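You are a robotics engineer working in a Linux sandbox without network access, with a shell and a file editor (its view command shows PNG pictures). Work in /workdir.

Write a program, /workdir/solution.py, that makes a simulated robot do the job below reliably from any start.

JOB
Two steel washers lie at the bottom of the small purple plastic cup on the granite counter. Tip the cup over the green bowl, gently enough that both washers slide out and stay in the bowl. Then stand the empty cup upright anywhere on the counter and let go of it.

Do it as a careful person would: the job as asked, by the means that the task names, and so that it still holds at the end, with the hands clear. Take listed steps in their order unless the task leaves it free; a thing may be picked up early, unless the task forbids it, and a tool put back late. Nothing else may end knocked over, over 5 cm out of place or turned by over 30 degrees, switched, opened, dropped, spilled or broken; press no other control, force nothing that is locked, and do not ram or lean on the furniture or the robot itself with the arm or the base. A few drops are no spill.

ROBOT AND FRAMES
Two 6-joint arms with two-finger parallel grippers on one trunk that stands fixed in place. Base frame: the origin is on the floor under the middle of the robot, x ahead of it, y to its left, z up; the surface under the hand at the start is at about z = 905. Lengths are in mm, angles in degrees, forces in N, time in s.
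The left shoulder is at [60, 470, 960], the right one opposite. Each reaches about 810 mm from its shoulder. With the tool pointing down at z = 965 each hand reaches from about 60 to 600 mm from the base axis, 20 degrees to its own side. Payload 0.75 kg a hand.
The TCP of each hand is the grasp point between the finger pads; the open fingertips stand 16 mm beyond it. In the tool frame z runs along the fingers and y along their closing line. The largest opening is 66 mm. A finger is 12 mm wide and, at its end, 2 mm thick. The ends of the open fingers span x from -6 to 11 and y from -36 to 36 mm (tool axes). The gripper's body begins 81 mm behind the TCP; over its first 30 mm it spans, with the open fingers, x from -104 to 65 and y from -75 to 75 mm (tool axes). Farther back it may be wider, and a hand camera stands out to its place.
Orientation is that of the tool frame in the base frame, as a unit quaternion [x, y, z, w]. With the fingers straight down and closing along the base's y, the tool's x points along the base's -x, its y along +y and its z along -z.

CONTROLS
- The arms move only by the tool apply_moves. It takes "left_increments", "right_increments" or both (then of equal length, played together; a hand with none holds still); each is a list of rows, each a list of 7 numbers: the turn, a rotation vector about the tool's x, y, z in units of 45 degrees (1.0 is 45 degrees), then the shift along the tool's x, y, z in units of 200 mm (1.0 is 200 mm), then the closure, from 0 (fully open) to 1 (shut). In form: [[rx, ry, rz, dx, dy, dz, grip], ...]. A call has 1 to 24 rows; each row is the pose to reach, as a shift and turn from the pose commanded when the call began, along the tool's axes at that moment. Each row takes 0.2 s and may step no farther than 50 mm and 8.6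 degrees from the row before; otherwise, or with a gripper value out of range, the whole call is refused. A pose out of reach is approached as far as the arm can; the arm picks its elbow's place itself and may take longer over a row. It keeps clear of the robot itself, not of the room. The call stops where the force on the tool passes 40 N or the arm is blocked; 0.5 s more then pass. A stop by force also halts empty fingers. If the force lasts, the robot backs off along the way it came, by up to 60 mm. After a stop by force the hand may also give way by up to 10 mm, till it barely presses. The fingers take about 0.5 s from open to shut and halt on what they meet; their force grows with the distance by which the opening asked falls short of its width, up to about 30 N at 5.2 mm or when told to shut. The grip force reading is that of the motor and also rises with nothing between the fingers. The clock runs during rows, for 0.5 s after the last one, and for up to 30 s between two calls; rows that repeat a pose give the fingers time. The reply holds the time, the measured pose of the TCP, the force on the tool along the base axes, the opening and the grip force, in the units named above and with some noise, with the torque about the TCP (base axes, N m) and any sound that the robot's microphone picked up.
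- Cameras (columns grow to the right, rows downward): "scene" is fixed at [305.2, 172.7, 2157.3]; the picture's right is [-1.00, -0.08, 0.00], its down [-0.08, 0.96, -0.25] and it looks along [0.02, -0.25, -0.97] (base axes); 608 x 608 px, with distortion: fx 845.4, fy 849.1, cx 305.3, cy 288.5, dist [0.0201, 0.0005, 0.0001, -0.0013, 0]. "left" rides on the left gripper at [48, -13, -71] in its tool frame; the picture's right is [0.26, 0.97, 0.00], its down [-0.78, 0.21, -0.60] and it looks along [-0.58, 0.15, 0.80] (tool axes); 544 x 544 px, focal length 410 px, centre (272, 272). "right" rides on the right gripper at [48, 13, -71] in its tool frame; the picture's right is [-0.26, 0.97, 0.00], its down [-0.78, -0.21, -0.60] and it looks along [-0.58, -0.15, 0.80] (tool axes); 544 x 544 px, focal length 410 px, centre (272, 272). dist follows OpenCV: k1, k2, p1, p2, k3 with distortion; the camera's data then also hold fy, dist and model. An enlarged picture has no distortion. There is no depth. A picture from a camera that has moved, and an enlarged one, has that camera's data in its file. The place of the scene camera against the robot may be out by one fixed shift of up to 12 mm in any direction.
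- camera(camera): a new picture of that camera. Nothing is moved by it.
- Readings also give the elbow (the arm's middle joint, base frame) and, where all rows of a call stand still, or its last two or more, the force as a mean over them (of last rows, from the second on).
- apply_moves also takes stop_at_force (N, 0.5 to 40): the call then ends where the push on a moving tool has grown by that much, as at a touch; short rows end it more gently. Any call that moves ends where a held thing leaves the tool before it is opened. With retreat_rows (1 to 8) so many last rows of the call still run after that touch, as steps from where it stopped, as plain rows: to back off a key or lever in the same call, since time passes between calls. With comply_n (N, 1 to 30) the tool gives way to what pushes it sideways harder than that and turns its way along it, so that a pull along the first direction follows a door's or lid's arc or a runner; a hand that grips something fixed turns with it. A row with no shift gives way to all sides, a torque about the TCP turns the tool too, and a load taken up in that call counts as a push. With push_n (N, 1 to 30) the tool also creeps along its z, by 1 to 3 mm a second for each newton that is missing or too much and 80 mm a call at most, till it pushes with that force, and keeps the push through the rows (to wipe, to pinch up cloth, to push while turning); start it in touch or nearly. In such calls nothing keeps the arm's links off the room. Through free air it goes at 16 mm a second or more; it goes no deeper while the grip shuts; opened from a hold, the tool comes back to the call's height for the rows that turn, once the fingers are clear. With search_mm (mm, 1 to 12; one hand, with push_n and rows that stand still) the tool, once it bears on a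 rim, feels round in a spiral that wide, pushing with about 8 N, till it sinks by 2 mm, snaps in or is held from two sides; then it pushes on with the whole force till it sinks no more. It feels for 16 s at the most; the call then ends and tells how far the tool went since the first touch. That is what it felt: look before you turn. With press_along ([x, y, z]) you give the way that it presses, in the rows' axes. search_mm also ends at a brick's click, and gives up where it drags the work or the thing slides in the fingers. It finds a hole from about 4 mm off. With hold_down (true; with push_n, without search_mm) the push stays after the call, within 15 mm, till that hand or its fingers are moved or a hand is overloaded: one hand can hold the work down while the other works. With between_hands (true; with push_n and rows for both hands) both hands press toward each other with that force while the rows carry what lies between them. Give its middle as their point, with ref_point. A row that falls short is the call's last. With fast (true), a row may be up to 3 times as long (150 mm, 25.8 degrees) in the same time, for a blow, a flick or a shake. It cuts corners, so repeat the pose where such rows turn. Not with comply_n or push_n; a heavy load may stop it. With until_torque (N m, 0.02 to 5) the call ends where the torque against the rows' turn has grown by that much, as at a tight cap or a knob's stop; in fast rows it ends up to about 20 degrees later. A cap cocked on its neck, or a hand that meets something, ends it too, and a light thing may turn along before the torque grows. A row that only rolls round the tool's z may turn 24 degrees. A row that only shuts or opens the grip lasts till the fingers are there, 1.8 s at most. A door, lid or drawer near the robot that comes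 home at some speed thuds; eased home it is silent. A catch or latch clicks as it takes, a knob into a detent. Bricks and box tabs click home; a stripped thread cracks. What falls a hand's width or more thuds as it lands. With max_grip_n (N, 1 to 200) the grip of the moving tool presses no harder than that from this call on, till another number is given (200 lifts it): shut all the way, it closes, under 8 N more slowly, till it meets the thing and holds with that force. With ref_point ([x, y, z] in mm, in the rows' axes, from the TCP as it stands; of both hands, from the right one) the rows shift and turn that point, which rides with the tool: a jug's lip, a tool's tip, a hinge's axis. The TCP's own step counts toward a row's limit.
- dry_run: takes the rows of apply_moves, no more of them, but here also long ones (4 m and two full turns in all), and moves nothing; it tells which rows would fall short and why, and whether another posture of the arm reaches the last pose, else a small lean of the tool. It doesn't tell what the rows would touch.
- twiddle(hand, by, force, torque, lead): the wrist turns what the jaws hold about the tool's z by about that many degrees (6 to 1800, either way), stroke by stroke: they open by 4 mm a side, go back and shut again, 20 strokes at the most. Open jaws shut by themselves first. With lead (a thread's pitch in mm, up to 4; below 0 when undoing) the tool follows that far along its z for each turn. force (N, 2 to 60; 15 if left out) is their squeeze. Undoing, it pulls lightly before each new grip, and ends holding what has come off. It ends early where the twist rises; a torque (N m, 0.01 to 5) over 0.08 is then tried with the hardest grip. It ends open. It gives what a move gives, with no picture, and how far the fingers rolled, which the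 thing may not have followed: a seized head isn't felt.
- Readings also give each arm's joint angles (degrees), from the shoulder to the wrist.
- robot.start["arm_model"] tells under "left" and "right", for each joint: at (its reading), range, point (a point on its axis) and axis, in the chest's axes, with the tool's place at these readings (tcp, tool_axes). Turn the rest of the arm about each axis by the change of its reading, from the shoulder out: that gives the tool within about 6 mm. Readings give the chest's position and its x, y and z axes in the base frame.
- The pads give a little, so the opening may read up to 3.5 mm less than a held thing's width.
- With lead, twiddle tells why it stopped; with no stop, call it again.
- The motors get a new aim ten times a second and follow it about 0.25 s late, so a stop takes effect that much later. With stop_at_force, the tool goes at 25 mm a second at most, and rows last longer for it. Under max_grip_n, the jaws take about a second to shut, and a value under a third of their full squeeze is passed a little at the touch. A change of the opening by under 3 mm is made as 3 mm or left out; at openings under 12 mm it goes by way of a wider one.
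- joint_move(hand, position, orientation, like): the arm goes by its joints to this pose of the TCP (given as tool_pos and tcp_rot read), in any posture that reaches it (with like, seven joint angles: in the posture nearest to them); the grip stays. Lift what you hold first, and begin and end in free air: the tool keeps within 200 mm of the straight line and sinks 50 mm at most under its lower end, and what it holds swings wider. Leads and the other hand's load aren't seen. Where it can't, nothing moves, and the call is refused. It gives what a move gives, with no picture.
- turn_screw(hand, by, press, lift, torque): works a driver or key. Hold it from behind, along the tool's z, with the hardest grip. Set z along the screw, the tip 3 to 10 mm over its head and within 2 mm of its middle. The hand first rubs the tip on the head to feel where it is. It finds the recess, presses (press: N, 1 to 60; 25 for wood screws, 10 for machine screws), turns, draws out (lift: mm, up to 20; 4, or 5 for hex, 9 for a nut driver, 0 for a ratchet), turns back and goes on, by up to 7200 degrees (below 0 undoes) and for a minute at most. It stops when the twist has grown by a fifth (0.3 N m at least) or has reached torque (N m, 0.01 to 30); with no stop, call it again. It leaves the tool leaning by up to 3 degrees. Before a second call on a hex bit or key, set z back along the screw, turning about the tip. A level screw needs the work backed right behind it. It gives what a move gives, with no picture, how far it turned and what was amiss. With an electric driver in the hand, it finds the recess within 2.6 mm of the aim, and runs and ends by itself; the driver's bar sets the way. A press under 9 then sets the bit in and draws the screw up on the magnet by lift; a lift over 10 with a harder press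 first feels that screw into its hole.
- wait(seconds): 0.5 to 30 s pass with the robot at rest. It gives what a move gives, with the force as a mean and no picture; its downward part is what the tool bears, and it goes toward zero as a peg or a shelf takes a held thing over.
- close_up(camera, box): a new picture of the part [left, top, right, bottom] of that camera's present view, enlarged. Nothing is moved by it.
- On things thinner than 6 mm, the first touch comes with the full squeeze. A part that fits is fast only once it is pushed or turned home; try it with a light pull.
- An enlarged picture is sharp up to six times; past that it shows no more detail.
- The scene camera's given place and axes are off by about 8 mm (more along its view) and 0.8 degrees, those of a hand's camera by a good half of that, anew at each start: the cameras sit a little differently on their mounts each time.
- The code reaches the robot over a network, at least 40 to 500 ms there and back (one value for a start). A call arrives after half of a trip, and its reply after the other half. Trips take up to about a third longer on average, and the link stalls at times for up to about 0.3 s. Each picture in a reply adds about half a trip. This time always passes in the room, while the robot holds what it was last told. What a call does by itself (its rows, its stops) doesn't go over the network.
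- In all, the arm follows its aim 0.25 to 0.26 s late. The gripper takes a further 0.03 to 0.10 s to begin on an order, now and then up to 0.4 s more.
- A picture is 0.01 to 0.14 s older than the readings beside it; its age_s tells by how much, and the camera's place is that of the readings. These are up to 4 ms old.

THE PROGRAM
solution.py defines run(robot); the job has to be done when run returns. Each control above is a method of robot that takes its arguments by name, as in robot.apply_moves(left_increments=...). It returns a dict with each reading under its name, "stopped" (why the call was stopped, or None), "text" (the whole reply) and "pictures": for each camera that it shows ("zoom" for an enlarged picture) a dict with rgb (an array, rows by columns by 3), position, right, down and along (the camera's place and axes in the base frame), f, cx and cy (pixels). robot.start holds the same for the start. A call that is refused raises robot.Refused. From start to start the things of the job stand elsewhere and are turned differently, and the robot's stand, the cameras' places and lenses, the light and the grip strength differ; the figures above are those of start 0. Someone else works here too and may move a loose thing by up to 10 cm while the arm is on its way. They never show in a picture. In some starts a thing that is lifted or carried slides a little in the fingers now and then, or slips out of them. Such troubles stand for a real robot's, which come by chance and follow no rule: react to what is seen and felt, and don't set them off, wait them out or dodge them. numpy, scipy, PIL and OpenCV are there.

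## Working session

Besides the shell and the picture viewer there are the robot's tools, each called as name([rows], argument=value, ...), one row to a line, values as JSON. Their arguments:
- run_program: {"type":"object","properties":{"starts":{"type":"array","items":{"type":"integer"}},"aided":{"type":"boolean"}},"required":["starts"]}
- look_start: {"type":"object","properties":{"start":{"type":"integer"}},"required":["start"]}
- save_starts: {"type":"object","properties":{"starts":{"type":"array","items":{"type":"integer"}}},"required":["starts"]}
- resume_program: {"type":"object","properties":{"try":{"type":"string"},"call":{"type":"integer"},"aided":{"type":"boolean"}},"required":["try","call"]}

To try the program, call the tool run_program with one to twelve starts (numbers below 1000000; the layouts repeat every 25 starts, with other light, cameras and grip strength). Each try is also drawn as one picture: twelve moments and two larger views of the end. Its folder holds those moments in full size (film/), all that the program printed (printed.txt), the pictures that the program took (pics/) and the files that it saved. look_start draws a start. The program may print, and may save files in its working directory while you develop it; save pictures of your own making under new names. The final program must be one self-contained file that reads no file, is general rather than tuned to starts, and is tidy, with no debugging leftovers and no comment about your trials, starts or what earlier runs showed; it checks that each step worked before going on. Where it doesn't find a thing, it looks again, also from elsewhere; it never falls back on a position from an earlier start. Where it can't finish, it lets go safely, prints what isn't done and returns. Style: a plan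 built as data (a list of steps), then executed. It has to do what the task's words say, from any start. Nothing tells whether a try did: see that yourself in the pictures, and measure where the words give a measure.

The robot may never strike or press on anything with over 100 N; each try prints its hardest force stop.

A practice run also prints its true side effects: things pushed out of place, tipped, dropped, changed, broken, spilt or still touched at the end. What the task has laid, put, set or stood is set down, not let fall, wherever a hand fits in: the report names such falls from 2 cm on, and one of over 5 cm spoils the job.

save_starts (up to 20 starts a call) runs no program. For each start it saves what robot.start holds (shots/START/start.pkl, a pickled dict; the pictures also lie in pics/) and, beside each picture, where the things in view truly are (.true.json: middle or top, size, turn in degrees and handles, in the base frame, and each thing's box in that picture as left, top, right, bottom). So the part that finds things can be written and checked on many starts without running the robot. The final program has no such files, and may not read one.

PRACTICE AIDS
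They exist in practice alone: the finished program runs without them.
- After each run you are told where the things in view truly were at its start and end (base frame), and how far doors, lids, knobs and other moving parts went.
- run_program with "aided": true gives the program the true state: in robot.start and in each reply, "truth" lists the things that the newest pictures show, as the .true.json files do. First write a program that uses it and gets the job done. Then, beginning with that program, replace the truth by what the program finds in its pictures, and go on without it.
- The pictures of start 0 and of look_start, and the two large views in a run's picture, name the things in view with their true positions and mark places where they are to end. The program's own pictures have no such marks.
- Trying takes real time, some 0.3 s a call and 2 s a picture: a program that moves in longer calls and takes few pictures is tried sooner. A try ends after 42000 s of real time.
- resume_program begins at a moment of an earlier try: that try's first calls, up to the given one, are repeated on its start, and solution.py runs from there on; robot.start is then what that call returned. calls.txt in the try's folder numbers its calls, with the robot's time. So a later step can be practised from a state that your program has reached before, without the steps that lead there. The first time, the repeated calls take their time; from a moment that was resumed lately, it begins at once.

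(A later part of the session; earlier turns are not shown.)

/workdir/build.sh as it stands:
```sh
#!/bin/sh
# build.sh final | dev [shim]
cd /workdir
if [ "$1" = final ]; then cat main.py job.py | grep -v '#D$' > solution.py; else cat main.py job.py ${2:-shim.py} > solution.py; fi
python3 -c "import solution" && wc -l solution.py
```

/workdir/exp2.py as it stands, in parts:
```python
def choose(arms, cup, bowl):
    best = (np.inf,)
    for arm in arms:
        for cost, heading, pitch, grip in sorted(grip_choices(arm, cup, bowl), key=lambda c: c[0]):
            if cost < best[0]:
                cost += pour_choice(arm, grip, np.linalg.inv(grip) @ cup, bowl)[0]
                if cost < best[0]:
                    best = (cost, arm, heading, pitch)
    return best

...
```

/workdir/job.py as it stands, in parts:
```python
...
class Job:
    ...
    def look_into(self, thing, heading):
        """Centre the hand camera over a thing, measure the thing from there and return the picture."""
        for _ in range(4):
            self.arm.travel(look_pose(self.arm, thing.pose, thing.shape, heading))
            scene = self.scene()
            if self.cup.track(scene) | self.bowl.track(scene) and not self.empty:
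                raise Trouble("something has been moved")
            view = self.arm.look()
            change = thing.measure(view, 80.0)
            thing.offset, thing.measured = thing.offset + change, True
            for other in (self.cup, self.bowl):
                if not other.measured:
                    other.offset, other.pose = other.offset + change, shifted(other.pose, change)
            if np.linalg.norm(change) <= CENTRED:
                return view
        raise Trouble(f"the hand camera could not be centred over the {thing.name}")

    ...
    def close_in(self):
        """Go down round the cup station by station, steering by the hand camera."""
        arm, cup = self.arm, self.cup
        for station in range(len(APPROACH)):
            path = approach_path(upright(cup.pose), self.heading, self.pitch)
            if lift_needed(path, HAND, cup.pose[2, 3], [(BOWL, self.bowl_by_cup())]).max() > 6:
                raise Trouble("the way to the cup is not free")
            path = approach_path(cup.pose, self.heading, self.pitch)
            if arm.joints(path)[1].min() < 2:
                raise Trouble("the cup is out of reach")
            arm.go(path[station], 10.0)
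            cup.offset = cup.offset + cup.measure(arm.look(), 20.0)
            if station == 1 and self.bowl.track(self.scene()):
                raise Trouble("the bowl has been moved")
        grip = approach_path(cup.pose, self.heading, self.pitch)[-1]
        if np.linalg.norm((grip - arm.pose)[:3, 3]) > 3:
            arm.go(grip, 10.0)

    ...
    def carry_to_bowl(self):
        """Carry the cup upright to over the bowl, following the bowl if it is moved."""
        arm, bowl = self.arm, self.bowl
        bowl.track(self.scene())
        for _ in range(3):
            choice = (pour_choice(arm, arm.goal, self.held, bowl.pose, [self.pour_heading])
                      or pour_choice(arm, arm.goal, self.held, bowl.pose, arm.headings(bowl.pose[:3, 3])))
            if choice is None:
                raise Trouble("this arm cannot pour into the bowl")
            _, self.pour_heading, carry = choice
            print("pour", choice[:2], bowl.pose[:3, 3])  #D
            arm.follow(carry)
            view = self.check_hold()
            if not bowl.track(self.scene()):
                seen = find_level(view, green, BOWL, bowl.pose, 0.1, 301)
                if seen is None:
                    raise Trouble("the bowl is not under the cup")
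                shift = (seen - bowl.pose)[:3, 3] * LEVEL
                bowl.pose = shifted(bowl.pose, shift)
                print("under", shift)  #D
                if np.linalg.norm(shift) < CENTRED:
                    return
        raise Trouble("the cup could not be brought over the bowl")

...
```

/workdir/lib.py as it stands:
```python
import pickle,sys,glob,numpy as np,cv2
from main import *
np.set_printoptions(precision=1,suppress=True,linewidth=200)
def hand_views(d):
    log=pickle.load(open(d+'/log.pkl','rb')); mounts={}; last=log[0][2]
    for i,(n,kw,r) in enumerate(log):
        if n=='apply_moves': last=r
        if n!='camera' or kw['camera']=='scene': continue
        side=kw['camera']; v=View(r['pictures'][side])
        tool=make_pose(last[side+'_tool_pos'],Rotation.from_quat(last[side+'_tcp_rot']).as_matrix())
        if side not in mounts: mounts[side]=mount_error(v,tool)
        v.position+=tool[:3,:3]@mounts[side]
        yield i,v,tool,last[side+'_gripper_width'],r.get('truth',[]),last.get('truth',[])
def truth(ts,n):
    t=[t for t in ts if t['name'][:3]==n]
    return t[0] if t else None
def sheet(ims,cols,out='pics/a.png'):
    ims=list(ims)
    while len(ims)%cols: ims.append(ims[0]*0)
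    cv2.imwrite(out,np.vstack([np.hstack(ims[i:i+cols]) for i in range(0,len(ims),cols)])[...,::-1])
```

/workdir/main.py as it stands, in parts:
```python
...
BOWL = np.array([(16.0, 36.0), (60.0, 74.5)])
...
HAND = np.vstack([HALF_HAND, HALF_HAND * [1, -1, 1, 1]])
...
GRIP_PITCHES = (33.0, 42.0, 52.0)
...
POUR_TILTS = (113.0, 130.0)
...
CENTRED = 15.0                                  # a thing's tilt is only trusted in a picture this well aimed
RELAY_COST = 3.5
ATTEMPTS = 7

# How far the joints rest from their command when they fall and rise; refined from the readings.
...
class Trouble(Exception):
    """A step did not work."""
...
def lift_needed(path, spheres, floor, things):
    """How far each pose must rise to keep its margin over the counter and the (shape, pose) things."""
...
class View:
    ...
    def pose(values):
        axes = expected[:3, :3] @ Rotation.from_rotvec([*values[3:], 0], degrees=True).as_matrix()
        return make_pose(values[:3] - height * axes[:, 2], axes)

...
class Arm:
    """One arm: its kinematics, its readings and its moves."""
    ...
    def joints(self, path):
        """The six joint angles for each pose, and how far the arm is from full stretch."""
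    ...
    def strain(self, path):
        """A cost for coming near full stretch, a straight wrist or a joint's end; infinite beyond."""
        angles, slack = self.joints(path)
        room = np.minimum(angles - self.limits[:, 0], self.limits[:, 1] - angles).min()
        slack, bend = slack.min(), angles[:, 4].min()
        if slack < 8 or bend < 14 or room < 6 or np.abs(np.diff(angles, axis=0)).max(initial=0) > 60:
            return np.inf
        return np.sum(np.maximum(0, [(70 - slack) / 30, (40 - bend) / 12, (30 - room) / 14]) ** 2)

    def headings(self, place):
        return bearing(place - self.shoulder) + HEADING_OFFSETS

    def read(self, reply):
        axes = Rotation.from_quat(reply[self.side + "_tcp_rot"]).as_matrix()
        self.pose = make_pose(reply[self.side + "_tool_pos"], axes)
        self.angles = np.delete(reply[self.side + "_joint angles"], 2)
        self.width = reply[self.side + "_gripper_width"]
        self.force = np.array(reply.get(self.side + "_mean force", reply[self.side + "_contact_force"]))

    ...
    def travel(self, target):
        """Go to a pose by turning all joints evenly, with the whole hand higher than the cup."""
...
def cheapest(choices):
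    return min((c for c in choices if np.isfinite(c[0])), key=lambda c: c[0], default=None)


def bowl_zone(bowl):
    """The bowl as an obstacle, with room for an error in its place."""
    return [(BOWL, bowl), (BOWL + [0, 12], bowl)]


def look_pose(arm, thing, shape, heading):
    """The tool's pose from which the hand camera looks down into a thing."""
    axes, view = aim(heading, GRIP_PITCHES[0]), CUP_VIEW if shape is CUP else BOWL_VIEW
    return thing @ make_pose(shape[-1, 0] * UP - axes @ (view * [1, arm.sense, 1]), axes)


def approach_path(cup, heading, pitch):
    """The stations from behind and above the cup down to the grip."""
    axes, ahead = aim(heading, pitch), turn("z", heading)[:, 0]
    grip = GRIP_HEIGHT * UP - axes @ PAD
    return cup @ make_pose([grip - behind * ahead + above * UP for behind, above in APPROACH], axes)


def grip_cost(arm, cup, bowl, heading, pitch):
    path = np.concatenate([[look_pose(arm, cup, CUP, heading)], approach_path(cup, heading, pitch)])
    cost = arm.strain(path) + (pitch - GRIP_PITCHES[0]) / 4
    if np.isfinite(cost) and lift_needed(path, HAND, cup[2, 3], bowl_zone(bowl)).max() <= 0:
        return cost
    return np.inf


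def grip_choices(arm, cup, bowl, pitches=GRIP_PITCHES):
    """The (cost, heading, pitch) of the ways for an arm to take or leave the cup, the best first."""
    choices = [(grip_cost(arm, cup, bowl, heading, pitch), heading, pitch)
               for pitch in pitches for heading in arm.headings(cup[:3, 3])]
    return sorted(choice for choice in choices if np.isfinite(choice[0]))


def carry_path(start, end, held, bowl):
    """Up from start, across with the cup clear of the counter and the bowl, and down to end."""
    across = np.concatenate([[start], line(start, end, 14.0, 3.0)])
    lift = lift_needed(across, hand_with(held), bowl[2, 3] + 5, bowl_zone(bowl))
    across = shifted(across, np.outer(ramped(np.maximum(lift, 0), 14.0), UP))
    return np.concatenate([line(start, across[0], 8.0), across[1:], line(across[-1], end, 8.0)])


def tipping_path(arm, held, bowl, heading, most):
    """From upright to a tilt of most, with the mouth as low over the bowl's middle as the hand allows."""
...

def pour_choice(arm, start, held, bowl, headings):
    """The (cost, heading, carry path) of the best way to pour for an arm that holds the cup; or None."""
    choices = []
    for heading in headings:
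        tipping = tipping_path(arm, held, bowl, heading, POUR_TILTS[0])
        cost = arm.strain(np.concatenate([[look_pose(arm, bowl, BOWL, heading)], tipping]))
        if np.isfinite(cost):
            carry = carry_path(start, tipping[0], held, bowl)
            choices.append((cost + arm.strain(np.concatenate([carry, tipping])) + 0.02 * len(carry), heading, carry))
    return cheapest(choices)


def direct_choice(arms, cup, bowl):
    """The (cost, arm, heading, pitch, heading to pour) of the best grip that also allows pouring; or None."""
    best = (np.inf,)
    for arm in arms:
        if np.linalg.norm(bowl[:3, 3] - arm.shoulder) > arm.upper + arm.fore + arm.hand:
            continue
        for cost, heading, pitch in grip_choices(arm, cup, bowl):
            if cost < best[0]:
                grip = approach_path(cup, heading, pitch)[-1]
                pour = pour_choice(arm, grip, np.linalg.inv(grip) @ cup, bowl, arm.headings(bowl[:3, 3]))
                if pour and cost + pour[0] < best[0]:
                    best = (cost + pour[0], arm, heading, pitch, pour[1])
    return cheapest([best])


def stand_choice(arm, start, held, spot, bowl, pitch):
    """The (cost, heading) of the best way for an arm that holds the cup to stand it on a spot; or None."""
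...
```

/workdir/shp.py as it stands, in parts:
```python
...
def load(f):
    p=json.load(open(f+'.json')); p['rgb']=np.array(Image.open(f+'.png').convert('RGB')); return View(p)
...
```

```bash
cd /workdir && cat t3.py; grep -h "^plan" runs/01[567]*/out.txt | awk '{print $2}' | sort -n | tr '\n' ' '; echo; grep -h "^pour" runs/01[567]*/out.txt | sed 's/pour (//;s/,.*//' | sort -n | cut -c1-4 | tr '\n' ' '; echo; grep -h "^under" runs/01[567]*/out.txt | tr '\n' ' '; echo; grep -c "Held unseen" runs/01[567]*/out.txt | grep -v ':0'; grep -h "^steel" runs/01[567]*/out.txt | awk '{print $2}' | sort -n | tr '\n' ' '; grep -h "^Could" runs/01[567]*/out.txt
```

```text
import pickle,time,sys,io,contextlib,numpy as np
from solution import *
from multiprocessing import Pool
np.set_printoptions(precision=0,suppress=True,linewidth=200)
class R:
    Refused=KeyError
    def __init__(s,st): s.start=st
    def camera(s,camera): return s.start
    def apply_moves(s,**k): raise Trouble('move')
def one(n):
    st=pickle.load(open(f'shots/{n}/start.pkl','rb')); j=Job(R(st)); t=time.time(); b=io.StringIO()
    with contextlib.redirect_stdout(b):
        try:
            j.survey(); j.choose_grip()
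            a=j.arm; cup,bowl=j.cup.pose,j.bowl.pose
            def rep(name,p):
                ang,sl=a.joints(p); room=np.minimum(ang-a.limits[:,0],a.limits[:,1]-ang).min()
                print(f'{name} s{sl.min():.0f} b{ang[:,4].min():.0f} r{room:.0f}')
            rep('lookcup',look_pose(a,cup,CUP,j.heading)[None]); ap=approach_path(cup,j.heading,j.pitch); rep('appr',ap)
            if j.relay_spot is None:
                held=np.linalg.inv(ap[-1])@cup
                rep('lookbowl',look_pose(a,bowl,BOWL,j.pour_heading)[None]); tp=tipping_path(a,held,bowl,j.pour_heading,113); rep('carry',carry_path(ap[-1],tp[0],held,bowl)); rep('tip',tp)
        except Trouble as e: print(e)
    return f"{n} "+b.getvalue().replace('\n',' | ').replace('survey ','').replace(' 914.','')+f" {time.time()-t:.1f}"
if __name__=='__main__':
    import glob
    ns=sorted(int(x.split('/')[1]) for x in glob.glob('shots/*'))
    if len(sys.argv)>1: ns=[n for n in ns if n>=int(sys.argv[1])]
    for l in Pool(2).map(one,ns,1): print(l)
0.3 0.3 0.3 0.4 0.4 0.4 0.4 0.4 0.4 0.4 0.4 0.5 0.5 0.5 0.5 0.7 0.7 0.8 0.9 0.9 1.0 1.2 1.3 1.3 1.5 1.6 3.3 3.7 4.0 4.0 4.2 4.4 4.5 4.8 4.8 5.0 5.2 5.3 5.6 5.6 5.6 5.7 
0.28 0.3 0.3 0.3 0.3 0.3 0.31 0.35 0.36 0.36 0.37 0.37 0.38 0.38 0.38 0.39 0.39 0.39 0.40 0.42 0.69 0.73 0.76 0.82 0.83 0.87 1.01 1.33 1.66 1.68 3.16 4.03 4.23 4.68 5.47 6.28 7.67 
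under [ 1.  -0.1 -0. ] under [-2.5 -4.2 -0. ] under [-3.9  5.2 -0. ] under [-1.  -1.5 -0. ] under [ 0.3 -2.7 -0. ] under [-1.6 -0.9 -0. ] under [-2.7 -0.9 -0. ] under [ 1.1  1.2 -0. ] under [ 2.5 -0.7 -0. ] under [-2.2  3.6 -0. ] under [-1.8 -5.7 -0. ] under [-1.4  1.3 -0. ] under [-1.  -4.7 -0. ] under [-3.   1.4 -0. ] under [-3.8 -1.4 -0. ] under [-1.2 -1.2 -0. ] under [ 1.   2.4 -0. ] under [-1.4  3.5 -0. ] under [-1.5 -0.6 -0. ] under [-5.9 -7.9 -0. ] under [ 2.1 -1.  -0. ] under [ 1.8 -0.8 -0. ] under [ 3.1  2.  -0. ] under [-0.7 -2.2 -0. ] under [-5.8 -3.3 -0. ] under [-1.5  2.7 -0. ] under [-1.3 -3.3 -0. ] under [ 1.2 -0.7 -0. ] under [ 1.  -1.3 -0. ] under [-0.7 -0.8 -0. ] under [ 1.6 -0.2 -0. ] under [-0.7  2.3 -0. ] under [ 0.8 -1.   0. ] under [-2.4 -0.3 -0. ] under [ 1.4  0.6 -0. ] under [-1.8 -3.3 -0. ] under [-2.  -5.9 -0. ] 
0.0 0.0 0.0 0.0 0.0 0.0 0.0 0.0 0.0 0.0 0.0 0.0 0.0 0.0 0.0 0.0 0.0 0.0 0.0 0.0 0.0 0.0 0.0 0.0 0.0 0.0 0.0 0.0 0.0 0.05 0.1 0.12 0.18 0.2 0.28 0.32 0.33 1.28 1.46 1.48 1.55 1.6 1.62 1.76 1.78 1.79 1.8 1.81 1.81 1.83 1.84 1.85 1.86 1.87 1.88 1.89 1.9 1.94 1.96 1.98 1.99 2.0 2.01 2.02 2.04 2.1 2.16 2.16 2.21 2.25 2.27 2.34 2.56 Could not tip the cup: the left arm was stopped: stopped in row 4 (left hand): the force on the tool passed its limit at 40 N (the readings are from after the stop); the commanded pose is now the measured one.
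```

```bash
cd /workdir && cat > q3.py <<'E'
from lib import *
import os
class R: pass
for d in sorted(glob.glob('runs/01[1-9]*')+glob.glob('runs/0[2-9]*')):
    if not os.path.exists(d+'/log.pkl'): continue
    if len(sys.argv)>1 and int(d[5:8])<int(sys.argv[1]): continue
    log=pickle.load(open(d+'/log.pkl','rb')); r=R(); r.start=log[0][2]
    arms={s:Arm(r,s) for s in('left','right')}; m=[]
    for i,(n,kw,rep) in enumerate(log):
        if n!='apply_moves': continue
        s='left' if 'left_increments' in kw else 'right'; a=arms[s]; a.read(rep)
        ang,sl=a.joints(a.pose[None])
        m.append((sl[0],a.angles[4],np.minimum(a.angles-a.limits[:,0],a.limits[:,1]-a.angles).min(),-np.linalg.norm(rep[s+'_contact_force'])))
    m=np.min(m,axis=0)
    if m[0]<25 or m[1]<22 or m[2]<12 or m[3]<-33: print(d,m)
E
python3 q3.py
```

```text
runs/011_start107 [ 18.2  37.3  13.8 -29.7]
runs/011_start115 [ 23.   33.3  13.7 -35.9]
runs/011_start32 [  7.4  39.4  13.4 -37.6]
runs/012_start125 [ 22.8  28.3  13.3 -29.8]
runs/013_start132 [ 16.8  36.5  13.4 -30.4]
runs/014_start148 [ 32.5  44.6   0.3 -28.6]
runs/014_start150 [ 22.6  39.5  13.6 -30.4]
runs/015_start202 [ -0.   16.3  12.4 -36.9]
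runs/015_start203 [  8.5  31.5  13.4 -36.1]
runs/015_start207 [ 20.8  38.7  13.5 -29.8]
runs/015_start210 [ 18.5  35.9  13.5 -26.3]
runs/016_start212 [ 23.4  32.7  13.4 -33.5]
runs/016_start215 [ 21.6  29.5  12.5 -32.9]
runs/017_start5225 [ 20.4  29.4  13.5 -30.3]
runs/017_start54235 [ 20.3  36.3  13.5 -33.6]
runs/017_start650232 [ 13.3  36.3  13.7 -36.8]
runs/017_start90227 [ 33.7  33.1  13.6 -33.4]
```

```bash
cd /workdir && cp main.py main_v15.py && cp job.py job_v15.py && python3 t3.py > t3_old.txt; python3 - <<'E'
import re
m=open('main.py').read(); j=open('job.py').read()
def rep(s,a,b):
    assert s.count(a)==1,a
    return s.replace(a,b)
m=rep(m,'''RELAY_COST = 3.5
''','''RELAY_COST = 3.5
STRAIN_LIMIT = 8.0
''')
m=rep(m,'''        """A cost for coming near full stretch, a straight wrist or a joint's end; infinite beyond."""
        angles, slack = self.joints(path)
        room = np.minimum(angles - self.limits[:, 0], self.limits[:, 1] - angles).min()
        slack, bend = slack.min(), angles[:, 4].min()
        if slack < 8 or bend < 14 or room < 6 or np.abs(np.diff(angles, axis=0)).max(initial=0) > 60:
            return np.inf
        return np.sum(np.maximum(0, [(70 - slack) / 30, (40 - bend) / 12, (30 - room) / 14]) ** 2)
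''','''        """A cost that grows without bound toward full stretch, a straight wrist or a joint's end."""
        angles, slack = self.joints(path)
        room = np.minimum(angles - self.limits[:, 0], self.limits[:, 1] - angles).min()
        margins = np.array([slack.min() - 2, angles[:, 4].min() - 8, room - 1])
        if margins.min() <= 0 or np.abs(np.diff(angles, axis=0)).max(initial=0) > 60:
            return np.inf
        return np.maximum(0, [68, 32, 29] / margins - 1) @ [1.5, 1.5, 1.0]
''')
m=rep(m,'''    cost = arm.strain(path) + (pitch - GRIP_PITCHES[0]) / 4
    if np.isfinite(cost) and lift_needed(path, HAND, cup[2, 3], bowl_zone(bowl)).max() <= 0:
        return cost
    return np.inf
''','''    strain = arm.strain(path)
    if strain < STRAIN_LIMIT and lift_needed(path, HAND, cup[2, 3], bowl_zone(bowl)).max() <= 0:
        return strain + (pitch - GRIP_PITCHES[0]) / 4
    return np.inf
''')
m=rep(m,'''def pour_choice(arm, start, held, bowl, headings):
    """The (cost, heading, carry path) of the best way to pour for an arm that holds the cup; or None."""
    choices = []
    for heading in headings:
        tipping = tipping_path(arm, held, bowl, heading, POUR_TILTS[0])
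        cost = arm.strain(np.concatenate([[look_pose(arm, bowl, BOWL, heading)], tipping]))
        if np.isfinite(cost):
            carry = carry_path(start, tipping[0], held, bowl)
            choices.append((cost + arm.strain(np.concatenate([carry, tipping])) + 0.02 * len(carry), heading, carry))
    return cheapest(choices)
''','''def pour_choice(arm, start, held, bowl, wish=None):
    """The (cost, heading, carry path) of the best way to pour, near a heading wished for if any; or None."""
    choices = []
    for heading in arm.headings(bowl[:3, 3]):
        tipping = tipping_path(arm, held, bowl, heading, POUR_TILTS[0])
        cost = arm.strain(np.concatenate([[look_pose(arm, bowl, BOWL, heading)], tipping]))
        if np.isfinite(cost):
            carry = carry_path(start, tipping[0], held, bowl)
            cost += arm.strain(np.concatenate([carry, tipping])) + 0.02 * len(carry)
            choices.append((cost if wish is None else cost + abs(heading - wish) / 8, heading, carry))
    return cheapest(choices)
''')
m=rep(m,'''pour_choice(arm, grip, np.linalg.inv(grip) @ cup, bowl, arm.headings(bowl[:3, 3]))''','''pour_choice(arm, grip, np.linalg.inv(grip) @ cup, bowl)''')
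m=rep(m,'''    choices = []
    for spot in spots:
        onward = direct_choice(arms, spot, bowl)
        if onward is None:
            continue
        for arm in arms:
            for cost, heading, pitch in grip_choices(arm, cup, bowl)[:4]:
                grip = approach_path(cup, heading, pitch)[-1]
                stand = stand_choice(arm, grip, np.linalg.inv(grip) @ cup, spot, bowl, pitch)
                if stand:
                    choices.append((RELAY_COST + cost + stand[0] + 2 * onward[0], arm, heading, pitch, spot))
        if len(choices) >= 24:
            break
''','''    grips = [(arm, *choice) for arm in arms for choice in grip_choices(arm, cup, bowl)[:4]]
    choices = []
    for spot in spots:
        onward = direct_choice(arms, spot, bowl)
        if onward is None:
            continue
        for arm, cost, heading, pitch in grips:
            grip = approach_path(cup, heading, pitch)[-1]
            stand = stand_choice(arm, grip, np.linalg.inv(grip) @ cup, spot, bowl, pitch)
            if stand:
                choices.append((RELAY_COST + cost + stand[0] + 2 * onward[0], arm, heading, pitch, spot))
        if len(choices) >= 24:
            break
''')
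j=rep(j,'''            self.arm.travel(look_pose(self.arm, thing.pose, thing.shape, heading))
''','''            target = look_pose(self.arm, thing.pose, thing.shape, heading)
            if self.arm.strain(target[None]) > STRAIN_LIMIT:
                raise Trouble(f"the {thing.name} is out of this arm's reach")
            self.arm.travel(target)
''')
j=rep(j,'''            if arm.joints(path)[1].min() < 2:
                raise Trouble("the cup is out of reach")
''','''            if arm.strain(path) > STRAIN_LIMIT:
                raise Trouble("the cup is out of this arm's reach")
''')
j=rep(j,'''            choice = (pour_choice(arm, arm.goal, self.held, bowl.pose, [self.pour_heading])
                      or pour_choice(arm, arm.goal, self.held, bowl.pose, arm.headings(bowl.pose[:3, 3])))
''','''            choice = pour_choice(arm, arm.goal, self.held, bowl.pose, self.pour_heading)
''')
open('main.py','w').write(m); open('job.py','w').write(j)
E
./build.sh dev && python3 t3.py > t3_new.txt; paste -d'\n' t3_old.txt t3_new.txt | cut -c1-230 | head -100
```

```text
1001 solution.py
0 [365. 148.] [ 447. -162. ] | plan 4.0 right [44. 33.] -4 | lookcup s26 b46 r31 | appr s60 b31 r29 | lookbowl s165 b59 r67 | carry s55 b32 r30 | tip s160 b49 r56 |  1.3
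0 [365. 148.] [ 447. -162. ] | plan 4.7 left [-102.   33.] [380.  43.] | lookcup s169 b72 r54 | appr s183 b63 r48 |  5.8
1 [484. -98.] [ 521. -261. ] | plan 0.3 right [-1. 33.] -31 | lookcup s98 b58 r51 | appr s130 b49 r45 | lookbowl s126 b73 r53 | carry s122 b50 r45 | tip s116 b63 r47 |  0.7
1 [484. -98.] [ 521. -261. ] | plan 0.3 right [-1. 33.] -31 | lookcup s98 b58 r51 | appr s130 b49 r45 | lookbowl s126 b73 r53 | carry s122 b50 r45 | tip s116 b63 r47 |  0.5
2 [463. 141.] [ 451. -109. ] | plan 6.1 left [ 3. 33.] -44 | lookcup s137 b57 r59 | appr s166 b49 r52 | lookbowl s30 b43 r16 | carry s42 b34 r23 | tip s31 b32 r23 |  5.4
2 [463. 141.] [ 451. -109. ] | plan 6.9 left [ 3. 33.] -44 | lookcup s137 b57 r59 | appr s166 b49 r52 | lookbowl s30 b43 r16 | carry s42 b34 r23 | tip s31 b32 r23 |  4.8
3 [452. 134.] [446. -56.] | plan 1.5 left [ 1. 33.] -34 | lookcup s140 b57 r60 | appr s169 b49 r53 | lookbowl s66 b41 r35 | carry s76 b36 r42 | tip s63 b31 r34 |  0.8
3 [452. 134.] [446. -56.] | plan 1.8 left [ 1. 33.] -34 | lookcup s140 b57 r60 | appr s169 b49 r53 | lookbowl s66 b41 r35 | carry s76 b36 r42 | tip s63 b31 r34 |  0.7
4 [461. 200.] [ 496. -110. ] | plan 5.8 left [-89.  33.] [441.  60.] | lookcup s137 b71 r55 | appr s152 b63 r50 |  18.1
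4 [461. 200.] [ 496. -110. ] | plan 15.2 left [-89.  33.] [406. 130.] | lookcup s137 b71 r55 | appr s152 b63 r50 |  4.6
5 [550.  83.] [486. -63.] | plan 4.5 left [-68.  33.] -71 | lookcup s69 b48 r44 | appr s106 b37 r39 | lookbowl s24 b50 r33 | carry s49 b38 r35 | tip s36 b35 r27 |  0.7
5 [550.  83.] [486. -63.] | plan 5.1 left [-68.  33.] -63 | lookcup s69 b48 r44 | appr s106 b37 r39 | lookbowl s35 b43 r22 | carry s57 b32 r26 | tip s46 b29 r26 |  3.5
6 [338.  88.] [ 463. -114. ] | plan 0.5 right [33. 33.] -1 | lookcup s70 b48 r44 | appr s107 b37 r39 | lookbowl s130 b59 r61 | carry s102 b38 r40 | tip s121 b50 r48 |  1.2
6 [338.  88.] [ 463. -114. ] | plan 0.7 right [33. 33.] -1 | lookcup s70 b48 r44 | appr s107 b37 r39 | lookbowl s130 b59 r61 | carry s102 b38 r40 | tip s121 b50 r48 |  1.0
7 [494.  46.] [ 422. -136. ] | plan 3.1 right [20. 33.] 1 | lookcup s24 b54 r30 | appr s58 b41 r29 | lookbowl s167 b59 r67 | carry s53 b42 r29 | tip s161 b49 r56 |  1.2
7 [494.  46.] [ 422. -136. ] | plan 4.1 right [20. 33.] 1 | lookcup s24 b54 r30 | appr s58 b41 r29 | lookbowl s167 b59 r67 | carry s53 b42 r29 | tip s161 b49 r56 |  0.9
8 [450. 232.] [442. -27.] | plan 0.5 left [11. 33.] -22 | lookcup s188 b58 r68 | appr s215 b50 r61 | lookbowl s76 b48 r48 | carry s84 b45 r44 | tip s69 b40 r36 |  0.7
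8 [450. 232.] [442. -27.] | plan 0.6 left [11. 33.] -22 | lookcup s188 b58 r68 | appr s215 b50 r61 | lookbowl s76 b48 r48 | carry s84 b45 r44 | tip s69 b40 r36 |  0.7
9 [523. 254.] [487.  85.] | plan 0.4 left [-95.  33.] -84 | lookcup s75 b87 r39 | appr s77 b78 r34 | lookbowl s70 b64 r46 | carry s100 b57 r41 | tip s88 b51 r41 |  0.5
9 [523. 254.] [487.  85.] | plan 0.4 left [-95.  33.] -84 | lookcup s75 b87 r39 | appr s77 b78 r34 | lookbowl s70 b64 r46 | carry s100 b57 r41 | tip s88 b51 r41 |  0.6
10 [537.  83.] [ 537. -107. ] | plan 4.9 left [-9. 33.] [447.  38.] | lookcup s78 b47 r46 | appr s115 b37 r41 |  10.0
10 [537.  83.] [ 537. -107. ] | plan 5.8 left [-9. 33.] [447.  38.] | lookcup s78 b47 r46 | appr s115 b37 r41 |  9.6
11 [437. -18.] [ 550. -141. ] | plan 0.3 right [ 8. 33.] -8 | lookcup s78 b59 r46 | appr s110 b50 r41 | lookbowl s86 b60 r51 | carry s91 b51 r41 | tip s74 b51 r38 |  1.1
11 [437. -18.] [ 550. -141. ] | plan 0.3 right [ 8. 33.] -8 | lookcup s78 b59 r46 | appr s110 b50 r41 | lookbowl s86 b60 r51 | carry s91 b51 r41 | tip s74 b51 r38 |  0.9
12 [405. 126.] [ 389. -117. ] | plan 2.5 left [10. 33.] -41 | lookcup s133 b71 r55 | appr s149 b63 r50 | lookbowl s48 b43 r33 | carry s57 b39 r38 | tip s44 b34 r29 |  0.8
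12 [405. 126.] [ 389. -117. ] | plan 3.0 left [10. 33.] -41 | lookcup s133 b71 r55 | appr s149 b63 r50 | lookbowl s48 b43 r33 | carry s57 b39 r38 | tip s44 b34 r29 |  0.9
13 [417. 202.] [460. -11.] | plan 0.4 left [18. 33.] -20 | lookcup s167 b72 r54 | appr s181 b63 r48 | lookbowl s78 b48 r49 | carry s85 b45 r44 | tip s70 b40 r37 |  0.7
13 [417. 202.] [460. -11.] | plan 0.5 left [18. 33.] -20 | lookcup s167 b72 r54 | appr s181 b63 r48 | lookbowl s78 b48 r49 | carry s85 b45 r44 | tip s70 b40 r37 |  0.8
14 [440. -34.] [ 441. -188. ] | plan 0.6 right [-6. 33.] -5 | lookcup s56 b74 r40 | appr s75 b64 r36 | lookbowl s181 b59 r67 | carry s86 b56 r37 | tip s177 b50 r59 |  0.9
14 [440. -34.] [ 441. -188. ] | plan 0.7 right [-6. 33.] -5 | lookcup s56 b74 r40 | appr s75 b64 r36 | lookbowl s181 b59 r67 | carry s86 b56 r37 | tip s177 b50 r59 |  0.8
15 [550. 130.] [ 500. -102. ] | plan 6.5 left [ 7. 33.] [445.  64.] | lookcup s70 b60 r44 | appr s102 b50 r39 |  11.3
15 [550. 130.] [ 500. -102. ] | plan 14.8 left [-77.  33.] [480.  64.] | lookcup s70 b60 r44 | appr s102 b50 r39 |  4.7
16 [317.  36.] [ 443. -127. ] | plan 0.4 right [21. 33.] 0 | lookcup s96 b58 r50 | appr s127 b50 r44 | lookbowl s149 b59 r65 | carry s129 b50 r45 | tip s142 b49 r52 |  1.1
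16 [317.  36.] [ 443. -127. ] | plan 0.4 right [21. 33.] 0 | lookcup s96 b58 r50 | appr s127 b50 r44 | lookbowl s149 b59 r65 | carry s129 b50 r45 | tip s142 b49 r52 |  1.0
17 [501. -59.] [ 424. -177. ] | plan 7.8 right [55. 52.] 109 | lookcup s111 b29 r31 | appr s96 b40 r17 | lookbowl s83 b91 r35 | carry s79 b41 r17 | tip s95 b79 r41 |  4.0
17 [501. -59.] [ 424. -177. ] | plan 7.6 right [55. 52.] 109 | lookcup s111 b29 r31 | appr s96 b40 r17 | lookbowl s83 b91 r35 | carry s79 b41 r17 | tip s95 b79 r41 |  9.6
18 [450. 200.] [437. -25.] | plan 0.4 left [20. 33.] -23 | lookcup s144 b71 r55 | appr s159 b63 r49 | lookbowl s80 b48 r49 | carry s88 b45 r45 | tip s73 b40 r37 |  0.7
18 [450. 200.] [437. -25.] | plan 0.5 left [20. 33.] -23 | lookcup s144 b71 r55 | appr s159 b63 r49 | lookbowl s80 b48 r49 | carry s88 b45 r45 | tip s73 b40 r37 |  0.6
19 [550. 114.] [461. -48.] | plan 1.6 left [ 6. 33.] -32 | lookcup s62 b60 r42 | appr s94 b51 r38 | lookbowl s63 b41 r35 | carry s73 b37 r38 | tip s60 b32 r34 |  0.6
19 [550. 114.] [461. -48.] | plan 2.1 left [-6. 33.] -32 | lookcup s86 b47 r48 | appr s124 b37 r42 | lookbowl s63 b41 r35 | carry s73 b36 r42 | tip s60 b32 r34 |  0.5
20 [431. -23.] [ 512. -267. ] | plan 0.5 right [ 8. 33.] -18 | lookcup s84 b59 r47 | appr s116 b50 r42 | lookbowl s164 b59 r67 | carry s116 b50 r43 | tip s159 b49 r55 |  0.5
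20 [431. -23.] [ 512. -267. ] | plan 0.5 right [ 8. 33.] -18 | lookcup s84 b59 r47 | appr s116 b50 r42 | lookbowl s164 b59 r67 | carry s116 b50 r43 | tip s159 b49 r55 |  0.4
21 [534. 106.] [422. -64.] | plan 1.2 left [ 4. 33.] -26 | lookcup s69 b60 r44 | appr s101 b50 r39 | lookbowl s60 b50 r44 | carry s66 b47 r40 | tip s51 b41 r32 |  0.6
21 [534. 106.] [422. -64.] | plan 1.6 left [ 4. 33.] -26 | lookcup s69 b60 r44 | appr s101 b50 r39 | lookbowl s60 b50 r44 | carry s66 b47 r40 | tip s51 b41 r32 |  0.5
22 [383. 118.] [421. -49.] | plan 0.4 left [ 8. 33.] -25 | lookcup s141 b71 r55 | appr s157 b63 r50 | lookbowl s72 b49 r47 | carry s79 b45 r43 | tip s64 b40 r35 |  0.7
22 [383. 118.] [421. -49.] | plan 0.7 left [ 8. 33.] -25 | lookcup s141 b71 r55 | appr s157 b63 r50 | lookbowl s72 b49 r47 | carry s79 b45 r43 | tip s64 b40 r35 |  0.7
23 [447. -82.] [ 535. -274. ] | plan 0.4 right [-10.  33.] -20 | lookcup s82 b72 r47 | appr s100 b63 r42 | lookbowl s150 b59 r65 | carry s114 b56 r42 | tip s143 b49 r52 |  0.6
23 [447. -82.] [ 535. -274. ] | plan 0.4 right [-10.  33.] -20 | lookcup s82 b72 r47 | appr s100 b63 r42 | lookbowl s150 b59 r65 | carry s114 b56 r42 | tip s143 b49 r52 |  0.6
24 [401.  81.] [ 526. -101. ] | plan 1.0 right [28. 33.] -4 | lookcup s48 b50 r38 | appr s83 b39 r35 | lookbowl s82 b60 r50 | carry s78 b39 r35 | tip s70 b52 r37 |  1.0
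24 [401.  81.] [ 526. -101. ] | plan 1.2 right [28. 33.] -4 | lookcup s48 b50 r38 | appr s83 b39 r35 | lookbowl s82 b60 r50 | carry s78 b39 r35 | tip s70 b52 r37 |  1.1
25 [353. 123.] [ 429. -185. ] | plan 1.9 right [34. 33.] -32 | lookcup s36 b52 r34 | appr s70 b40 r32 | lookbowl s118 b89 r37 | carry s65 b40 r32 | tip s109 b77 r41 |  1.0
25 [353. 123.] [ 429. -185. ] | plan 2.2 right [34. 33.] -32 | lookcup s36 b52 r34 | appr s70 b40 r32 | lookbowl s118 b89 r37 | carry s65 b40 r32 | tip s109 b77 r41 |  1.0
26 [507. -64.] [ 545. -227. ] | plan 0.4 right [ 0. 33.] -28 | lookcup s64 b60 r42 | appr s96 b51 r38 | lookbowl s96 b74 r52 | carry s88 b51 r39 | tip s83 b64 r40 |  0.5
26 [507. -64.] [ 545. -227. ] | plan 0.5 right [ 0. 33.] -28 | lookcup s64 b60 r42 | appr s96 b51 r38 | lookbowl s96 b74 r52 | carry s88 b51 r39 | tip s83 b64 r40 |  0.5
27 [450. 132.] [ 438. -122. ] | plan 6.1 left [-83.  33.] [453.  55.] | lookcup s140 b57 r60 | appr s169 b49 r53 |  4.6
27 [450. 132.] [ 438. -122. ] | plan 6.6 left [-83.  33.] [453.  55.] | lookcup s140 b57 r60 | appr s169 b49 r53 |  4.6
28 [442. 134.] [434. -57.] | plan 1.2 left [14. 33.] -25 | lookcup s116 b71 r54 | appr s132 b63 r48 | lookbowl s60 b50 r44 | carry s66 b47 r40 | tip s51 b41 r32 |  0.7
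28 [442. 134.] [434. -57.] | plan 1.6 left [14. 33.] -25 | lookcup s116 b71 r54 | appr s132 b63 r48 | lookbowl s60 b50 r44 | carry s66 b47 r40 | tip s51 b41 r32 |  0.7
29 [444. 196.] [ 483. -117. ] | plan 5.6 left [-90.  33.] [389.  89.] | lookcup s146 b71 r55 | appr s161 b63 r49 |  15.6
29 [444. 196.] [ 483. -117. ] | plan 10.8 left [-90.  33.] [389. 124.] | lookcup s146 b71 r55 | appr s161 b63 r49 |  4.6
30 [555.  81.] [493. -68.] | plan 5.5 left [-68.  33.] -63 | lookcup s65 b48 r42 | appr s101 b38 r38 | lookbowl s27 b45 r21 | carry s49 b33 r24 | tip s38 b30 r24 |  4.2
30 [555.  81.] [493. -68.] | plan 6.5 left [-68.  33.] -63 | lookcup s65 b48 r42 | appr s101 b38 r38 | lookbowl s27 b45 r21 | carry s49 b33 r24 | tip s38 b30 r24 |  4.3
31 [371. 116.] [503. -75.] | plan 2.0 right [32. 33.] 0 | lookcup s34 b52 r34 | appr s68 b40 r31 | lookbowl s83 b60 r50 | carry s63 b41 r32 | tip s71 b52 r37 |  1.1
31 [371. 116.] [503. -75.] | plan 2.3 right [32. 33.] 0 | lookcup s34 b52 r34 | appr s68 b40 r31 | lookbowl s83 b60 r50 | carry s63 b41 r32 | tip s71 b52 r37 |  1.1
32 [497.  57.] [ 425. -124. ] | plan 4.7 right [20. 33.] 1 | lookcup s15 b57 r26 | appr s48 b42 r26 | lookbowl s158 b59 r67 | carry s43 b43 r27 | tip s153 b49 r54 |  3.8
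32 [497.  57.] [ 425. -124. ] | plan 6.8 left [-1. 33.] -46 | lookcup s66 b60 r43 | appr s98 b50 r38 | lookbowl s31 b42 r16 | carry s43 b35 r23 | tip s31 b32 r23 |  3.7
33 [461. 253.] [448.  -1.] | plan 0.5 left [27. 33.] -21 | lookcup s159 b71 r55 | appr s173 b63 r49 | lookbowl s91 b47 r52 | carry s98 b44 r47 | tip s83 b39 r40 |  0.7
33 [461. 253.] [448.  -1.] | plan 0.6 left [27. 33.] -21 | lookcup s159 b71 r55 | appr s173 b63 r49 | lookbowl s91 b47 r52 | carry s98 b44 r47 | tip s83 b39 r40 |  0.6
34 [515. 249.] [472.  76.] | plan 0.4 left [-96.  33.] -86 | lookcup s80 b87 r39 | appr s82 b78 r34 | lookbowl s74 b64 r48 | carry s106 b57 r42 | tip s93 b51 r42 |  0.5
34 [515. 249.] [472.  76.] | plan 0.4 left [-96.  33.] -86 | lookcup s80 b87 r39 | appr s82 b78 r34 | lookbowl s74 b64 r48 | carry s106 b57 r42 | tip s93 b51 r42 |  0.6
35 [551.  89.] [ 549. -101. ] | plan 5.7 left [-8. 33.] [459.  44.] | lookcup s72 b48 r44 | appr s109 b37 r40 |  9.6
35 [551.  89.] [ 549. -101. ] | plan 6.5 left [-8. 33.] [459.  44.] | lookcup s72 b48 r44 | appr s109 b37 r40 |  9.2
36 [467. -16.] [ 582. -139. ] | plan 0.5 right [18. 33.] 2 | lookcup s83 b47 r47 | appr s121 b37 r42 | lookbowl s85 b48 r50 | carry s92 b37 r42 | tip s77 b39 r38 |  0.8
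36 [467. -16.] [ 582. -139. ] | plan 0.7 right [18. 33.] 2 | lookcup s83 b47 r47 | appr s121 b37 r42 | lookbowl s85 b48 r50 | carry s92 b37 r42 | tip s77 b39 r38 |  0.9
37 [405. 123.] [ 390. -125. ] | plan 3.3 left [10. 33.] -41 | lookcup s132 b71 r55 | appr s148 b63 r50 | lookbowl s41 b45 r32 | carry s50 b40 r36 | tip s37 b35 r27 |  0.8
37 [405. 123.] [ 390. -125. ] | plan 4.0 left [10. 33.] -41 | lookcup s132 b71 r55 | appr s148 b63 r50 | lookbowl s41 b45 r32 | carry s50 b40 r36 | tip s37 b35 r27 |  0.9
38 [420. 213.] [463.  -8.] | plan 0.4 left [20. 33.] -20 | lookcup s170 b72 r54 | appr s183 b63 r48 | lookbowl s78 b48 r49 | carry s85 b45 r45 | tip s70 b40 r37 |  0.6
38 [420. 213.] [463.  -8.] | plan 0.4 left [20. 33.] -20 | lookcup s170 b72 r54 | appr s183 b63 r48 | lookbowl s78 b48 r49 | carry s85 b45 r45 | tip s70 b40 r37 |  0.7
39 [448. -43.] [ 450. -197. ] | plan 0.5 right [-7. 33.] -7 | lookcup s57 b74 r40 | appr s76 b64 r36 | lookbowl s179 b59 r67 | carry s87 b56 r37 | tip s175 b49 r58 |  0.8
39 [448. -43.] [ 450. -197. ] | plan 0.7 right [-7. 33.] -7 | lookcup s57 b74 r40 | appr s76 b64 r36 | lookbowl s179 b59 r67 | carry s87 b56 r37 | tip s175 b49 r58 |  0.8
1002 [440. 139.] [ 428. -112. ] | plan 4.4 left [14. 33.] -38 | lookcup s120 b71 r55 | appr s136 b63 r49 | lookbowl s34 b46 r30 | carry s43 b41 r34 | tip s30 b36 r25 |  0.9
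1002 [440. 139.] [ 428. -112. ] | plan 5.2 left [-96.  33.] [408.  63.] | lookcup s120 b71 r55 | appr s136 b63 r49 |  4.7
1004 [457. 196.] [ 496. -112. ] | plan 5.3 left [-90.  33.] [437.  57.] | lookcup s138 b71 r55 | appr s153 b63 r50 |  15.1
1004 [457. 196.] [ 496. -112. ] | plan 12.8 left [-90.  33.] [402. 127.] | lookcup s138 b71 r55 | appr s153 b63 r50 |  5.0
1005 [540.  83.] [477. -66.] | plan 4.1 left [-69.  33.] -72 | lookcup s76 b47 r45 | appr s113 b37 r41 | lookbowl s26 b50 r33 | carry s51 b38 r36 | tip s38 b35 r28 |  0.8
1005 [540.  83.] [477. -66.] | plan 4.8 left [-69.  33.] -64 | lookcup s76 b47 r45 | appr s113 b37 r41 | lookbowl s37 b42 r23 | carry s60 b31 r26 | tip s49 b28 r26 |  3.8
1010 [552.  88.] [ 554. -102. ] | plan 5.8 left [-8. 33.] [462.  43.] | lookcup s71 b48 r44 | appr s108 b37 r39 |  7.3
1010 [552.  88.] [ 554. -102. ] | plan 6.5 left [-8. 33.] [462.  43.] | lookcup s71 b48 r44 | appr s108 b37 r39 |  7.3
1015 [550. 141.] [499. -89.] | plan 8.4 left [ 8. 33.] -40 | lookcup s76 b59 r45 | appr s107 b50 r40 | lookbowl s19 b46 r14 | carry s30 b36 r21 | tip s18 b35 r21 |  4.9
1015 [550. 141.] [499. -89.] | plan 12.0 left [ 8. 33.] -40 | lookcup s76 b59 r45 | appr s107 b50 r40 | lookbowl s19 b46 r14 | carry s30 b36 r21 | tip s18 b35 r21 |  4.6
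1017 [504. -48.] [ 423. -175. ] | plan 5.2 right [64. 52.] 81 | lookcup s95 b37 r45 | appr s82 b45 r29 | lookbowl s157 b63 r63 | carry s75 b46 r29 | tip s143 b52 r55 |  3.2
1017 [504. -48.] [ 423. -175. ] | plan 5.3 right [64. 52.] 81 | lookcup s95 b37 r45 | appr s82 b45 r29 | lookbowl s157 b63 r63 | carry s75 b46 r29 | tip s143 b52 r55 |  3.2
1027 [439. 151.] [429. -99.] | plan 3.0 left [15. 33.] -37 | lookcup s127 b71 r55 | appr s143 b63 r50 | lookbowl s43 b44 r32 | carry s52 b39 r36 | tip s39 b35 r28 |  0.8
1027 [439. 151.] [429. -99.] | plan 3.7 left [15. 33.] -37 | lookcup s127 b71 r55 | appr s143 b63 r50 | lookbowl s43 b44 r32 | carry s52 b39 r36 | tip s39 b35 r28 |  0.8
1029 [438. 208.] [ 480. -103. ] | plan 8.3 left [20. 33.] -42 | lookcup s156 b71 r55 | appr s170 b63 r49 | lookbowl s19 b46 r14 | carry s31 b36 r21 | tip s19 b35 r21 |  5.3
1029 [438. 208.] [ 480. -103. ] | plan 11.7 left [20. 33.] -42 | lookcup s156 b71 r55 | appr s170 b63 r49 | lookbowl s19 b46 r14 | carry s31 b36 r21 | tip s19 b35 r21 |  5.3
1030 [535.  72.] [471. -76.] | plan 3.6 left [-10.  33.] -33 | lookcup s74 b47 r45 | appr s111 b37 r40 | lookbowl s39 b45 r31 | carry s48 b38 r35 | tip s34 b36 r27 |  0.7
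1030 [535.  72.] [471. -76.] | plan 4.5 left [-10.  33.] -33 | lookcup s74 b47 r45 | appr s111 b37 r40 | lookbowl s39 b45 r31 | carry s48 b38 r35 | tip s34 b36 r27 |  3.5
1035 [538.  86.] [ 540. -105. ] | plan 4.9 left [-9. 33.] [448.   6.] | lookcup s79 b47 r46 | appr s117 b37 r41 |  9.5
1035 [538.  86.] [ 540. -105. ] | plan 5.8 left [-9. 33.] [448.   6.] | lookcup s79 b47 r46 | appr s117 b37 r41 |  9.0
```

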